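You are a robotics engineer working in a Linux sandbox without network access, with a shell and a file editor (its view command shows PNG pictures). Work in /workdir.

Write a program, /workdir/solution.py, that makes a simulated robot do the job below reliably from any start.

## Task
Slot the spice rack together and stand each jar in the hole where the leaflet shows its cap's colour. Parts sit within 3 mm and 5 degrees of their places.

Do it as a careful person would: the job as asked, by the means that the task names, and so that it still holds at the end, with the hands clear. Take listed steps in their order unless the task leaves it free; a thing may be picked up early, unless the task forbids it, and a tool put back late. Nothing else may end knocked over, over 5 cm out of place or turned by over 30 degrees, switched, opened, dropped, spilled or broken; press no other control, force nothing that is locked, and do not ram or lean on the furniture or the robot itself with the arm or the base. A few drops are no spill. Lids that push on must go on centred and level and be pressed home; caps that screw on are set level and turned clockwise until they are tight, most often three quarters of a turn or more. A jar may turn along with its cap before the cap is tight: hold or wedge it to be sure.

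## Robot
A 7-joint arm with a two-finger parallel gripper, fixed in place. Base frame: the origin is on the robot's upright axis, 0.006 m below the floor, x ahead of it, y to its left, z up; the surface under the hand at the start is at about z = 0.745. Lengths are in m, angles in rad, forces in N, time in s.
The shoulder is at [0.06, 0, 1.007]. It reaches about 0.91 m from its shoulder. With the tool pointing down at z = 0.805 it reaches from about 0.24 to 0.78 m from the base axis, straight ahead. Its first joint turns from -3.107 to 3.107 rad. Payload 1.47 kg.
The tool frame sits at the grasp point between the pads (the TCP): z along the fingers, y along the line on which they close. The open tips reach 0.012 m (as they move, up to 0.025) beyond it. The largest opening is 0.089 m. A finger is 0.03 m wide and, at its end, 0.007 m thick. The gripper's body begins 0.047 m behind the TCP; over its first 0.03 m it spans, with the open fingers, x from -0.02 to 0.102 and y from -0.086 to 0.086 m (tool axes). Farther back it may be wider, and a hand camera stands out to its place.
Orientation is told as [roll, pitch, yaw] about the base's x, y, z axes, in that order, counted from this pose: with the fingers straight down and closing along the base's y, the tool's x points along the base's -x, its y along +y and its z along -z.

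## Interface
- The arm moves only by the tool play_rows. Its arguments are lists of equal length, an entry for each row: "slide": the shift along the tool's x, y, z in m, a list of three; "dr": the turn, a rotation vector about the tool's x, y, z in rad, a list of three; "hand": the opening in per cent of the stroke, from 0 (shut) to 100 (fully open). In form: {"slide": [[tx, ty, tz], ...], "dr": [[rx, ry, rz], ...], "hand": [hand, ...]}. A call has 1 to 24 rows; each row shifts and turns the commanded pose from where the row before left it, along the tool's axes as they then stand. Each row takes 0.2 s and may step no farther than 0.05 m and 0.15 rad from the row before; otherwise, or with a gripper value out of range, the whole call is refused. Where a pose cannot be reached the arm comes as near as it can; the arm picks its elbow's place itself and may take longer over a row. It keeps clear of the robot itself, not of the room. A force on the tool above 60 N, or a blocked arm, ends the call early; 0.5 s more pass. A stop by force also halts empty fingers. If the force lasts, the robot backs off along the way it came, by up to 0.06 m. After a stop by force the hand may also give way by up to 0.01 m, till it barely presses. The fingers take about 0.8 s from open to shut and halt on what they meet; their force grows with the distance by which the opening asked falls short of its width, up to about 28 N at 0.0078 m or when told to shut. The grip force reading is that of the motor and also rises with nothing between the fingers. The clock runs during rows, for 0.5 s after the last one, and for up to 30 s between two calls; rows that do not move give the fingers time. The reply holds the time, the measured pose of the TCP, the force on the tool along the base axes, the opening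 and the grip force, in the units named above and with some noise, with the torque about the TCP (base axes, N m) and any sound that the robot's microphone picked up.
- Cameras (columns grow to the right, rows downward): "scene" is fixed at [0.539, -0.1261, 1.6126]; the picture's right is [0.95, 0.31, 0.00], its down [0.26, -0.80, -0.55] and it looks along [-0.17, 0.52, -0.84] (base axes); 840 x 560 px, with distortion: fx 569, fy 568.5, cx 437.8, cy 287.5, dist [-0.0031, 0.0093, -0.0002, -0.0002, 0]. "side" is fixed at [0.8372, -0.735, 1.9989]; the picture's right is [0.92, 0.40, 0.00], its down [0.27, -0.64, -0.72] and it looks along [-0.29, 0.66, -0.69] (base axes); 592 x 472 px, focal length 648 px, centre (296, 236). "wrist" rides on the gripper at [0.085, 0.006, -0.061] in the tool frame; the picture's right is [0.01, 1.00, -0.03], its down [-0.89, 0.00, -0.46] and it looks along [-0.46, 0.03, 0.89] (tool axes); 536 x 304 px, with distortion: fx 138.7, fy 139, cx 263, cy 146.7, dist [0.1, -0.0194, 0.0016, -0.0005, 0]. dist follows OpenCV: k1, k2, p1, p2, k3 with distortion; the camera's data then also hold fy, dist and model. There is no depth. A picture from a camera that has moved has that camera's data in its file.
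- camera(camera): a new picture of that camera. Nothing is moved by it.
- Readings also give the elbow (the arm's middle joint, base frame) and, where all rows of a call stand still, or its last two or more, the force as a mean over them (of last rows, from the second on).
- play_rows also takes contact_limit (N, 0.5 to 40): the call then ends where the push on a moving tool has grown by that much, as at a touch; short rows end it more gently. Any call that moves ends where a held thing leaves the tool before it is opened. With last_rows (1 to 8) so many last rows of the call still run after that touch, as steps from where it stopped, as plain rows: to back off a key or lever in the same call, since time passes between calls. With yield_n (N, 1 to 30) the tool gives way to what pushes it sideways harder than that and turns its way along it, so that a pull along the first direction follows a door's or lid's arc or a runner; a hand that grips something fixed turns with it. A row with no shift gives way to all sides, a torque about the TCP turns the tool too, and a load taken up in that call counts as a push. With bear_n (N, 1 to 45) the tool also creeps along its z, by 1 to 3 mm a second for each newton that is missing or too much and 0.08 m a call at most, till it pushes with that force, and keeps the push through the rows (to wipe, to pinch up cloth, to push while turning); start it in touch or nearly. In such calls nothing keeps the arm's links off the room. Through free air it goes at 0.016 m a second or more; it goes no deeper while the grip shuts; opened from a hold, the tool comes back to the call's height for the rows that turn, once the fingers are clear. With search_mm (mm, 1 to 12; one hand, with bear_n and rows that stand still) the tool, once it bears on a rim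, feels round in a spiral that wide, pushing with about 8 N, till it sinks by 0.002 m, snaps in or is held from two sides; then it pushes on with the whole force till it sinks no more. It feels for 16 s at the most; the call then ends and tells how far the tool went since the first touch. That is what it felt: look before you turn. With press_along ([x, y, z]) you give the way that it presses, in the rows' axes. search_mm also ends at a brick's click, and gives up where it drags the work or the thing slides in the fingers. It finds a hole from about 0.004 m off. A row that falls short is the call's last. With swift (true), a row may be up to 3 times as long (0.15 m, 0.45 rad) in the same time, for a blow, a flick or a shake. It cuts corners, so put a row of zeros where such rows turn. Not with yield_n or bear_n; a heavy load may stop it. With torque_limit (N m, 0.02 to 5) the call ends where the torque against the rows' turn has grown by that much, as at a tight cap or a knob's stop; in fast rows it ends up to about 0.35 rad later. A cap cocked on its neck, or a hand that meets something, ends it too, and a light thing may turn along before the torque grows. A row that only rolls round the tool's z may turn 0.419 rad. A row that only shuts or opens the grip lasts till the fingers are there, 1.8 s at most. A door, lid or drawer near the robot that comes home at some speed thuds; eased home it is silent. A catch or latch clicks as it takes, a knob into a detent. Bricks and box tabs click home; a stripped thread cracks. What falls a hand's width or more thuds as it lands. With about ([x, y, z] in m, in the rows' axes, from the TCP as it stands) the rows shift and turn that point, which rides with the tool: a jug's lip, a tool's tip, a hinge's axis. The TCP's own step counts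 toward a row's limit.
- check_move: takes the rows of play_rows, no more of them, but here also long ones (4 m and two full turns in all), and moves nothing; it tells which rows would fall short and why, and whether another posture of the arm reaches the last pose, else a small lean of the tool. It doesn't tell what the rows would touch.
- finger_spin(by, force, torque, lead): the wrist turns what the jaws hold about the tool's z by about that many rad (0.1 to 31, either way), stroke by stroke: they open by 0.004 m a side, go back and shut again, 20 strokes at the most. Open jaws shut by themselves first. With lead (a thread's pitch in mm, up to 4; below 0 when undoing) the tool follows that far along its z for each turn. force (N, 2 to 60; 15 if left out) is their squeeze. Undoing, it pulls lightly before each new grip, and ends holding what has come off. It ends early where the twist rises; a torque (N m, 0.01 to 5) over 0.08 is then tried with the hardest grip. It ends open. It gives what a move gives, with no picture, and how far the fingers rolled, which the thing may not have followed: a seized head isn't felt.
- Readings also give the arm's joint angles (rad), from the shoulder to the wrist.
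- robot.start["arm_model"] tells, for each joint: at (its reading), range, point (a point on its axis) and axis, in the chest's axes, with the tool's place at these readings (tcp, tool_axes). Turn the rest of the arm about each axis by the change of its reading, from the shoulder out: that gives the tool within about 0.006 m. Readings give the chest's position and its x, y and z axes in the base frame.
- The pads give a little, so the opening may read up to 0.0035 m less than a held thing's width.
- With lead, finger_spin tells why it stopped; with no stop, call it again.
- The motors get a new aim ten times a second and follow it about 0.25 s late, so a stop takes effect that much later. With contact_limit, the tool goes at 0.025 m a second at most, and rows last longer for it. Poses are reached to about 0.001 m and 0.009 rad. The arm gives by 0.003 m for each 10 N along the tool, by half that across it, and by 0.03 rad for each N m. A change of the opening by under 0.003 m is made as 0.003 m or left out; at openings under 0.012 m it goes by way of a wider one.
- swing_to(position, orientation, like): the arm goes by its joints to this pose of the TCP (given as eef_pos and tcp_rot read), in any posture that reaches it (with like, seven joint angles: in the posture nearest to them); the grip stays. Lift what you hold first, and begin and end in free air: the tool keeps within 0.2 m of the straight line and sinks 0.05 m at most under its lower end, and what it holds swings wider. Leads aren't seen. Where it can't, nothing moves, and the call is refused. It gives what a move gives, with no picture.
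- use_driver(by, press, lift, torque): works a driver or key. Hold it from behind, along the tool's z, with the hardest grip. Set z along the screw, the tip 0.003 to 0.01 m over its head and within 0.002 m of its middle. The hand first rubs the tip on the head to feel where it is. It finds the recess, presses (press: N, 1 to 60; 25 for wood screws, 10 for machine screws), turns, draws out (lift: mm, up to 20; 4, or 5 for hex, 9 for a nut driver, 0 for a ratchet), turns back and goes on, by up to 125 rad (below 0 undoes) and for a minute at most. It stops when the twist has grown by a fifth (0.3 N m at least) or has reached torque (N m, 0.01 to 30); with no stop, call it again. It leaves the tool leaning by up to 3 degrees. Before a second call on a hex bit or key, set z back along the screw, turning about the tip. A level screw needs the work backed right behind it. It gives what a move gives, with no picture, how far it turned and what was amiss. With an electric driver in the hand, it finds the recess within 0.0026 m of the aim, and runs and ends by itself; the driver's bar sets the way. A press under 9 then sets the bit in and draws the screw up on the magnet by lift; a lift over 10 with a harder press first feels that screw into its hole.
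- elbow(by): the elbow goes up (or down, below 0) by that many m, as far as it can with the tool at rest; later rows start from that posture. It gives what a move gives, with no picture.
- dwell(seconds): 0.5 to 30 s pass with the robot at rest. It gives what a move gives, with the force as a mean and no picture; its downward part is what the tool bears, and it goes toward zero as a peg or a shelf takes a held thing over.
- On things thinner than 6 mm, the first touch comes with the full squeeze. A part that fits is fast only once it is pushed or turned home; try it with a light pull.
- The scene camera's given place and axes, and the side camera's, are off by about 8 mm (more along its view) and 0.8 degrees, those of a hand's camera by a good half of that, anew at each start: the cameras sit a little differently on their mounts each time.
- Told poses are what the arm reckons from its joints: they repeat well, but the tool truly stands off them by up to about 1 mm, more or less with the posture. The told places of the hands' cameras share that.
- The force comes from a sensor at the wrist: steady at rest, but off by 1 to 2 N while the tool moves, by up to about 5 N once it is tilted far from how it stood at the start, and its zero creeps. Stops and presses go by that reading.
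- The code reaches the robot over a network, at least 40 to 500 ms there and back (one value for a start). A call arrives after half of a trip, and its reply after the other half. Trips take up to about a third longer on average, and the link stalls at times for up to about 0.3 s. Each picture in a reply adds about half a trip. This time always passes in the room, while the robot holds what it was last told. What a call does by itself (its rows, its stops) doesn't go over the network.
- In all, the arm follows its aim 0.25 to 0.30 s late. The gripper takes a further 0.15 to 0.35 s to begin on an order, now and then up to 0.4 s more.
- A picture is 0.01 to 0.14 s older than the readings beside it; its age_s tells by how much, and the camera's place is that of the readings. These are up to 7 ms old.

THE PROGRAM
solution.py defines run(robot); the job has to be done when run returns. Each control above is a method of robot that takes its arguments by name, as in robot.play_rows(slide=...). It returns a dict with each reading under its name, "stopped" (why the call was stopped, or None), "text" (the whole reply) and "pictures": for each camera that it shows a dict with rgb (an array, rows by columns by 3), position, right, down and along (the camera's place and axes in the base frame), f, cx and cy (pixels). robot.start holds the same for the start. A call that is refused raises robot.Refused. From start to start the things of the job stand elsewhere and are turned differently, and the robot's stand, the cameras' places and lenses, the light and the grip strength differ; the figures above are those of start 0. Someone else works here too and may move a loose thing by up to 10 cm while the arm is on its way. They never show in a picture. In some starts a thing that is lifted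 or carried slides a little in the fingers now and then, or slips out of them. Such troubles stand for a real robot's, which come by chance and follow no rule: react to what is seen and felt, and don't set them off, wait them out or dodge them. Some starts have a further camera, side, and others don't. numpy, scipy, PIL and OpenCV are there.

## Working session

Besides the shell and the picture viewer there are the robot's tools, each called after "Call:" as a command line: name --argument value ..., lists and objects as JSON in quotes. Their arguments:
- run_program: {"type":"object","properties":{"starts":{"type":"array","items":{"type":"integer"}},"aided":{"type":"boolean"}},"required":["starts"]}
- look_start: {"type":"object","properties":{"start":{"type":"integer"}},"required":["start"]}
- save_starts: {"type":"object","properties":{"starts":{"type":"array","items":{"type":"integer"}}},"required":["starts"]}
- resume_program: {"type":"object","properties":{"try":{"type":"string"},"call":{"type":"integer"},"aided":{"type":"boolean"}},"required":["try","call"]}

Start 0 reads:
time: 0.0
eef_pos: [0.0383, 0.3922, 1.0596]
tcp_rot: [0.0, 0.0, -0.002]
ft_force: [0.0, 0.0, 0.0]
moment: [0.0, 0.0, 0.0]
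gripper_width: 0.0889
gripper_force: 0.1
joint angles: [1.623, -0.293, 0.002, 2.075, 0.0, 1.358, -1.515]
elbow: [0.0619, -0.034, 1.3032]
chest position: [0.0001, 0.0001, 1.0068]
chest axes: [[1.0, -0.0004, 0.0], [0.0004, 1.0, 0.0], [0.0, 0.0, 1.0]]
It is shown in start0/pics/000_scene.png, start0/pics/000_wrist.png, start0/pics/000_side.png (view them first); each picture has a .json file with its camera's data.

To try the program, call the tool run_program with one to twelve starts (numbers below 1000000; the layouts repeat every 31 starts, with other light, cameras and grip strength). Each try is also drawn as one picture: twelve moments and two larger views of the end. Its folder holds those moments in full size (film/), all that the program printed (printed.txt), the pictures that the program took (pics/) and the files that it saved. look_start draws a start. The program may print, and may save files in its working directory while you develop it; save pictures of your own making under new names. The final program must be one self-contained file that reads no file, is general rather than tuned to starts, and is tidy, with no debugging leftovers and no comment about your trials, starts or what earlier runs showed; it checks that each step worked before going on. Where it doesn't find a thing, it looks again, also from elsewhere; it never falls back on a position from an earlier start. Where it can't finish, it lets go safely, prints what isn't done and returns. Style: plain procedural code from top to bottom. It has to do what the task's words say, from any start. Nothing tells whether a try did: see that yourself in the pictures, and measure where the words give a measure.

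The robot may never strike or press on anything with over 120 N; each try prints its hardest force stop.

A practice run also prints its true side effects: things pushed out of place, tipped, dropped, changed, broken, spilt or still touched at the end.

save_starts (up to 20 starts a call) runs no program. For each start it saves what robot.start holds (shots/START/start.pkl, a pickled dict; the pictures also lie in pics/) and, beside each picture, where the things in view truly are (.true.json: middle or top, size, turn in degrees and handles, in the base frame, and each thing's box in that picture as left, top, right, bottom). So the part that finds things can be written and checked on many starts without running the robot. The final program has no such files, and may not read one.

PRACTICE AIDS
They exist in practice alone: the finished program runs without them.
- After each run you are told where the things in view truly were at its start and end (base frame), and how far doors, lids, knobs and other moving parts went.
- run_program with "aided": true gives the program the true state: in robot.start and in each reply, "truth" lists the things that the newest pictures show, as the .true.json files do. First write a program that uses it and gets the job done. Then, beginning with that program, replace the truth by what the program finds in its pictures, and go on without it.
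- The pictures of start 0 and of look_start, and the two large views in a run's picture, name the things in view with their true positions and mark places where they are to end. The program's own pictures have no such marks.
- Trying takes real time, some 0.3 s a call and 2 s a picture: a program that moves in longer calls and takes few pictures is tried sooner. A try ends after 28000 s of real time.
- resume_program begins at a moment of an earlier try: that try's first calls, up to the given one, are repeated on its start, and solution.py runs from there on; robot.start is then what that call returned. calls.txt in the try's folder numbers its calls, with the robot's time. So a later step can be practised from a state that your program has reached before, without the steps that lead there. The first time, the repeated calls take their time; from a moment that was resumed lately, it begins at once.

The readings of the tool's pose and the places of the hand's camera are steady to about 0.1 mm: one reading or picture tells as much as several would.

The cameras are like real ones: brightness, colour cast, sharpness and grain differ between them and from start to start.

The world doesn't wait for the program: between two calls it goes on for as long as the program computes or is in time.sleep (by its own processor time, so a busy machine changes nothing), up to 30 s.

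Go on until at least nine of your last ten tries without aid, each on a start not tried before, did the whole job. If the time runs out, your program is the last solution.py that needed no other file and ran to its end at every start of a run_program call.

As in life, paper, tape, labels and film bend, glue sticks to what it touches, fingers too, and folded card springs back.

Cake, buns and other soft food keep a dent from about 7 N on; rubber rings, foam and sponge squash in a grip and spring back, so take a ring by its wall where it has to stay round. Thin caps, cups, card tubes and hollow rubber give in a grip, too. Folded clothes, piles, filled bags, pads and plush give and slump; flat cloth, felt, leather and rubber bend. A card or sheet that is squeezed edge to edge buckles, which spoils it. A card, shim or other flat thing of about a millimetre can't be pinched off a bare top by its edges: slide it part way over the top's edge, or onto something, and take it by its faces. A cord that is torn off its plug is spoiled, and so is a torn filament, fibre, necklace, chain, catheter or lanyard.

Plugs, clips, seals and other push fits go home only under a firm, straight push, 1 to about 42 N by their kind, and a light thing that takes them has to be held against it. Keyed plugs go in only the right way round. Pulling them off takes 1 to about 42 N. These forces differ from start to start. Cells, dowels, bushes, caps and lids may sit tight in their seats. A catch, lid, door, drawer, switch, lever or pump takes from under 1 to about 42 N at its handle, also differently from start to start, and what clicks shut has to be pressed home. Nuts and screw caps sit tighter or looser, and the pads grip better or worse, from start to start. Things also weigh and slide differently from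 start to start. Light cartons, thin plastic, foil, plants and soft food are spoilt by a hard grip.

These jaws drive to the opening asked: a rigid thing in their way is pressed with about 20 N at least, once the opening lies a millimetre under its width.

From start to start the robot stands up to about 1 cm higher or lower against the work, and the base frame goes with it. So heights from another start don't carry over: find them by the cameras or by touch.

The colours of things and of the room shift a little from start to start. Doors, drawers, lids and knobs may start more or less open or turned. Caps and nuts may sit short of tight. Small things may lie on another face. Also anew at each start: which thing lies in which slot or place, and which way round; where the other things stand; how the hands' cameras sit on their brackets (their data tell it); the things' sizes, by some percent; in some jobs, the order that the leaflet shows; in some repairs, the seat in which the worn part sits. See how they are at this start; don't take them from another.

```bash
cd /workdir; ls -laR . | head -50; for f in start0/pics/*.json; do echo $f; cat $f; echo; done; nproc; python3 -c "import cv2, scipy, numpy; print(cv2.__version__, scipy.__version__, numpy.__version__)"
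```

```text
.:
total 16
drwxr-xr-x  4 agent agent 4096 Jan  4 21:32 .
drwxr-xr-x 22 root  root  4096 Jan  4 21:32 ..
drwxr-xr-x  2 agent agent 4096 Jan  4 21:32 pics
drwxr-xr-x  3 agent agent 4096 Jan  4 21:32 start0

./pics:
total 8
drwxr-xr-x 2 agent agent 4096 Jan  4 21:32 .
drwxr-xr-x 4 agent agent 4096 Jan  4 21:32 ..

./start0:
total 12
drwxr-xr-x 3 agent agent 4096 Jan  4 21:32 .
drwxr-xr-x 4 agent agent 4096 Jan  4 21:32 ..
drwxr-xr-x 2 agent agent 4096 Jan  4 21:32 pics

./start0/pics:
total 1428
drwxr-xr-x 2 agent agent   4096 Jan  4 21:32 .
drwxr-xr-x 3 agent agent   4096 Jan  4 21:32 ..
-rw-r--r-- 1 agent agent    275 Jan  1  1970 000_scene.json
-rw-r--r-- 1 agent agent 714530 Jan  1  1970 000_scene.png
-rw-r--r-- 1 agent agent    196 Jan  1  1970 000_side.json
-rw-r--r-- 1 agent agent 452992 Jan  1  1970 000_side.png
-rw-r--r-- 1 agent agent    276 Jan  1  1970 000_wrist.json
-rw-r--r-- 1 agent agent 268760 Jan  1  1970 000_wrist.png
start0/pics/000_scene.json
{"position": [0.539, -0.1261, 1.6126], "right": [0.951, 0.3093, 0.0], "down": [0.259, -0.7963, -0.5467], "along": [-0.1691, 0.5199, -0.8374], "f": 569.0, "cx": 437.8, "cy": 287.5, "fy": 568.5, "dist": [-0.0031, 0.0093, -0.0002, -0.0002, 0], "model": "radial", "age_s": 0.078}
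start0/pics/000_side.json
{"position": [0.8372, -0.735, 1.9989], "right": [0.9184, 0.3956, 0.0], "down": [0.274, -0.6362, -0.7212], "along": [-0.2853, 0.6624, -0.6927], "f": 648.4, "cx": 296.0, "cy": 236.0, "age_s": 0.097}
start0/pics/000_wrist.json
{"position": [-0.0466, 0.3984, 1.1209], "right": [-0.0088, 0.9996, 0.0272], "down": [0.8865, -0.0048, 0.4627], "along": [0.4627, 0.0281, -0.8861], "f": 138.7, "cx": 263.0, "cy": 146.7, "fy": 139.0, "dist": [0.1, -0.0194, 0.0016, -0.0005, 0], "model": "radial", "age_s": 0.043}
2
4.12.0 1.16.1 2.3.5
```

View /workdir/start0/pics/000_scene.png

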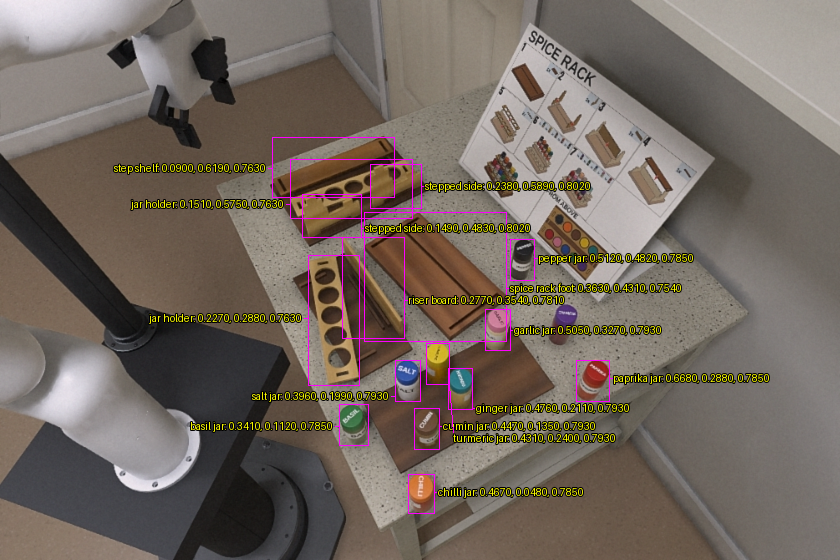

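View /workdir/start0/pics/000_wrist.png

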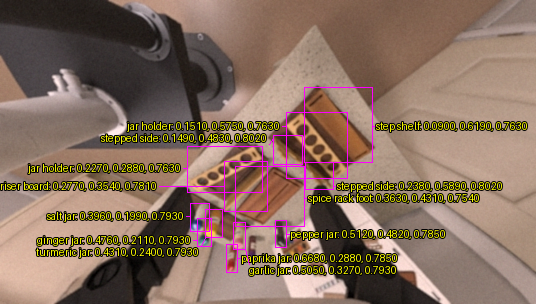

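View /workdir/start0/pics/000_side.png

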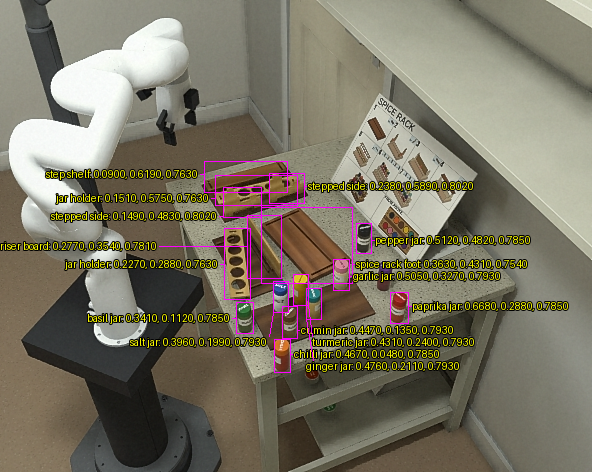

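Call:
save_starts --starts '[0,1,2,3,4,5,6,7,8,9,10,11,12,13,14,15]'

```text
shots/0: start.pkl, pics/000_scene.true.json, pics/000_wrist.true.json, pics/000_side.true.json
shots/1: start.pkl, pics/000_scene.true.json, pics/000_wrist.true.json, pics/000_side.true.json
shots/2: start.pkl, pics/000_scene.true.json, pics/000_wrist.true.json, pics/000_side.true.json
shots/3: start.pkl, pics/000_scene.true.json, pics/000_wrist.true.json, pics/000_side.true.json
shots/4: start.pkl, pics/000_scene.true.json, pics/000_wrist.true.json, pics/000_side.true.json
shots/5: start.pkl, pics/000_scene.true.json, pics/000_wrist.true.json, pics/000_side.true.json
shots/6: start.pkl, pics/000_scene.true.json, pics/000_wrist.true.json, pics/000_side.true.json
shots/7: start.pkl, pics/000_scene.true.json, pics/000_wrist.true.json, pics/000_side.true.json
shots/8: start.pkl, pics/000_scene.true.json, pics/000_wrist.true.json, pics/000_side.true.json
shots/9: start.pkl, pics/000_scene.true.json, pics/000_wrist.true.json, pics/000_side.true.json
shots/10: start.pkl, pics/000_scene.true.json, pics/000_wrist.true.json, pics/000_side.true.json
shots/11: start.pkl, pics/000_scene.true.json, pics/000_wrist.true.json, pics/000_side.true.json
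start 12: the simulator could not run this start; take another
shots/13: start.pkl, pics/000_scene.true.json, pics/000_wrist.true.json, pics/000_side.true.json
shots/14: start.pkl, pics/000_scene.true.json, pics/000_wrist.true.json, pics/000_side.true.json
shots/15: start.pkl, pics/000_scene.true.json, pics/000_wrist.true.json, pics/000_side.true.json
```

```bash
cd /workdir; ls -R shots/0; cat shots/0/pics/000_scene.true.json; echo; python3 -c "
import pickle
d=pickle.load(open('shots/0/start.pkl','rb'))
for k,v in d.items():
    if k=='pictures':
        for c,p in v.items():
            print(c,{a:(b if a!='rgb' else b.shape) for a,b in p.items()})
    else: print(k,v)
"; free -g; pip list 2>/dev/null; which gcc g++
```

```text
shots/0:
pics
start.pkl

shots/0/pics:
000_scene.json
000_scene.png
000_scene.true.json
000_side.json
000_side.png
000_side.true.json
000_wrist.json
000_wrist.png
000_wrist.true.json
{"time_s": 0.0, "things": [{"name": "spice rack foot", "centre": [0.363, 0.431, 0.754], "size": [0.249, 0.129, 0.017], "yaw": -33.0, "tilt": 0, "foot_top_z": [0.745, 0.762], "box": [364, 212, 506, 341]}, {"name": "stepped side", "centre": [0.149, 0.483, 0.802], "size": [0.006, 0.111, 0.099], "yaw": 140.0, "tilt": 0, "foot_top_z": [0.753, 0.852], "box": [302, 194, 361, 237]}, {"name": "jar holder", "centre": [0.227, 0.288, 0.763], "size": [0.249, 0.05, 0.006], "yaw": -58.0, "tilt": 0, "foot_top_z": [0.76, 0.766], "box": [308, 255, 359, 385]}, {"name": "stepped side", "centre": [0.238, 0.589, 0.802], "size": [0.006, 0.111, 0.099], "yaw": 140.0, "tilt": 0, "foot_top_z": [0.753, 0.852], "box": [370, 164, 421, 208]}, {"name": "jar holder", "centre": [0.151, 0.575, 0.763], "size": [0.249, 0.05, 0.006], "yaw": -137.0, "tilt": 0, "foot_top_z": [0.76, 0.766], "box": [290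, 159, 412, 218]}, {"name": "riser board", "centre": [0.277, 0.354, 0.781], "size": [0.203, 0.006, 0.057], "yaw": 140.0, "tilt": 0, "foot_top_z": [0.753, 0.81], "box": [342, 237, 404, 338]}, {"name": "step shelf", "centre": [0.09, 0.619, 0.763], "size": [0.249, 0.05, 0.006], "yaw": -133.0, "tilt": 0, "foot_top_z": [0.76, 0.766], "box": [272, 137, 394, 197]}, {"name": "pepper jar", "centre": [0.512, 0.482, 0.785], "size": [0.035, 0.035, 0.079], "yaw": 39.0, "tilt": 0, "foot_top_z": [0.745, 0.824], "box": [510, 239, 534, 280]}, {"name": "chilli jar", "centre": [0.467, 0.048, 0.785], "size": [0.035, 0.035, 0.079], "yaw": -75.0, "tilt": 0, "foot_top_z": [0.745, 0.824], "box": [408, 474, 434, 513]}, {"name": "cumin jar", "centre": [0.447, 0.135, 0.793], "size": [0.035, 0.035, 0.079], "yaw": 73.0, "tilt": 0, "foot_top_z": [0.753, 0.832], "box": [414, 408, 439, 449]}, {"name": "turmeric jar", "centre": [0.431, 0.24, 0.793], "size": [0.035, 0.035, 0.079], "yaw": -87.0, "tilt": 0, "foot_top_z": [0.753, 0.832], "box": [426, 343, 449, 384]}, {"name": "ginger jar", "centre": [0.476, 0.211, 0.793], "size": [0.035, 0.035, 0.079], "yaw": 127.0, "tilt": 0, "foot_top_z": [0.753, 0.832], "box": [448, 368, 472, 409]}, {"name": "paprika jar", "centre": [0.668, 0.288, 0.785], "size": [0.035, 0.035, 0.079], "yaw": -24.0, "tilt": 0, "foot_top_z": [0.745, 0.824], "box": [576, 360, 609, 401]}, {"name": "garlic jar", "centre": [0.505, 0.327, 0.793], "size": [0.035, 0.035, 0.079], "yaw": -47.0, "tilt": 0, "foot_top_z": [0.753, 0.832], "box": [485, 309, 510, 350]}, {"name": "salt jar", "centre": [0.396, 0.199, 0.793], "size": [0.035, 0.035, 0.079], "yaw": -2.0, "tilt": 0, "foot_top_z": [0.753, 0.832], "box": [395, 360, 420, 401]}, {"name": "basil jar", "centre": [0.341, 0.112, 0.785], "size": [0.035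, 0.035, 0.079], "yaw": 62.0, "tilt": 0, "foot_top_z": [0.745, 0.824], "box": [339, 404, 368, 445]}]}
stopped None
text time: 0.0
eef_pos: [0.0383, 0.3922, 1.0596]
tcp_rot: [0.0, 0.0, -0.002]
ft_force: [0.0, 0.0, 0.0]
moment: [0.0, 0.0, 0.0]
gripper_width: 0.0889
gripper_force: 0.1
joint angles: [1.623, -0.293, 0.002, 2.075, 0.0, 1.358, -1.515]
elbow: [0.0619, -0.034, 1.3032]
chest position: [0.0001, 0.0001, 1.0068]
chest axes: [[1.0, -0.0004, 0.0], [0.0004, 1.0, 0.0], [0.0, 0.0, 1.0]]
time 0.0
eef_pos [0.0383, 0.3922, 1.0596]
tcp_rot [0.0, 0.0, -0.002]
ft_force [0.0, 0.0, 0.0]
moment [0.0, 0.0, 0.0]
gripper_width 0.0889
gripper_force 0.1
joint angles [1.623, -0.293, 0.002, 2.075, 0.0, 1.358, -1.515]
elbow [0.0619, -0.034, 1.3032]
chest position [0.0001, 0.0001, 1.0068]
chest axes [[1.0, -0.0004, 0.0], [0.0004, 1.0, 0.0], [0.0, 0.0, 1.0]]
scene {'position': array([ 0.539 , -0.1261,  1.6126]), 'right': array([0.951 , 0.3093, 0.    ]), 'down': array([ 0.259 , -0.7963, -0.5467]), 'along': array([-0.1691,  0.5199, -0.8374]), 'f': 569.0, 'cx': 437.8, 'cy': 287.5, 'fy': 568.5, 'dist': array([-0.0031,  0.0093, -0.0002, -0.0002,  0.    ]), 'model': 'radial', 'age_s': 0.078, 'rgb': (560, 840, 3)}
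wrist {'position': array([-0.0466,  0.3984,  1.1209]), 'right': array([-0.0088,  0.9996,  0.0272]), 'down': array([ 0.8865, -0.0048,  0.4627]), 'along': array([ 0.4627,  0.0281, -0.8861]), 'f': 138.7, 'cx': 263.0, 'cy': 146.7, 'fy': 139.0, 'dist': array([ 0.1   , -0.0194,  0.0016, -0.0005,  0.    ]), 'model': 'radial', 'age_s': 0.043, 'rgb': (304, 536, 3)}
side {'position': array([ 0.8372, -0.735 ,  1.9989]), 'right': array([0.9184, 0.3956, 0.    ]), 'down': array([ 0.274 , -0.6362, -0.7212]), 'along': array([-0.2853,  0.6624, -0.6927]), 'f': 648.4, 'cx': 296.0, 'cy': 236.0, 'age_s': 0.097, 'rgb': (472, 592, 3)}
arm_model {'at': [1.62368, -0.29322, 0.00175, 2.07589, 0.0007, 1.35856, -1.51582], 'range': [[-3.05433, 3.05433], [-2.02458, 2.05949], [-3.05433, 3.05433], [-0.05236, 3.15905], [-3.05433, 3.05433], [-1.65806, 3.10669], [-3.05433, 3.05433]], 'point': [[0.06, 0.0, 0.0], [0.06, 0.0, 0.0], [0.0645, -0.0845, 0.2805], [0.0617, -0.0344, 0.2957], [0.0426, 0.3163, 0.2994], [0.0426, 0.3163, 0.2994], [0.0384, 0.3922, 0.2024]], 'axis': [[0.0, 0.0, 1.0], [-0.9986, -0.0528, 0.0], [0.0153, -0.2885, 0.9573], [-0.9985, -0.0545, -0.0005], [-0.0532, 0.9762, -0.2103], [-0.9985, -0.0544, 0.0001], [-0.0001, 0.0003, -1.0]], 'slides': [False, False, False, False, False, False, False], 'tcp': [0.0384, 0.3922, 0.0526], 'tool_axes': [[-1.0, 0.0007, 0.0001], [0.0007, 1.0, 0.0003], [-0.0001, 0.0003, -1.0]]}
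               total        used        free      shared  buff/cache   available
Mem:               3           0           3           0           0           3
Swap:              0           0           0which: no gcc in (/usr/local/sbin:/usr/local/bin:/usr/sbin:/usr/bin:/sbin:/bin)
which: no g++ in (/usr/local/sbin:/usr/local/bin:/usr/sbin:/usr/bin:/sbin:/bin)
```

View /workdir/shots/0/pics/000_scene.png

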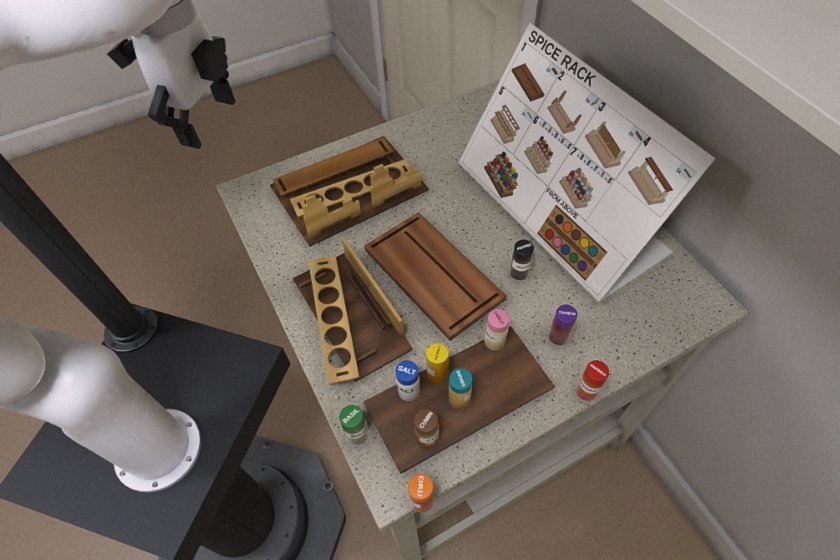

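```bash
cd /workdir; mkdir -p v; cat > crop.py <<'E'
import sys,cv2
f,x0,y0,x1,y1,s,o=sys.argv[1],*map(int,sys.argv[2:6]),float(sys.argv[6]),sys.argv[7]
im=cv2.imread(f)[y0:y1,x0:x1]
cv2.imwrite(o,cv2.resize(im,None,fx=s,fy=s,interpolation=cv2.INTER_CUBIC))
E
python3 crop.py shots/0/pics/000_scene.png 450 15 720 310 4.5 v/a.png; python3 crop.py shots/0/pics/000_scene.png 260 120 520 400 4.5 v/b.png
python3 - <<'E'
import cv2,numpy as np
ims=[cv2.imread(f'shots/{i}/pics/000_scene.png') for i in [1,2,3,4,5,6,7,8,9,10,11,13]]
print([i.shape for i in ims])
for k in range(3):
    a=[cv2.resize(i,(840,560)) for i in ims[4*k:4*k+4]]
    cv2.imwrite(f'v/m{k}.png',np.vstack([np.hstack(a[:2]),np.hstack(a[2:])]))
E
```

```text
[(560, 840, 3), (560, 840, 3), (560, 840, 3), (560, 840, 3), (560, 840, 3), (560, 840, 3), (560, 840, 3), (560, 840, 3), (560, 840, 3), (560, 840, 3), (560, 840, 3), (560, 840, 3)]
```

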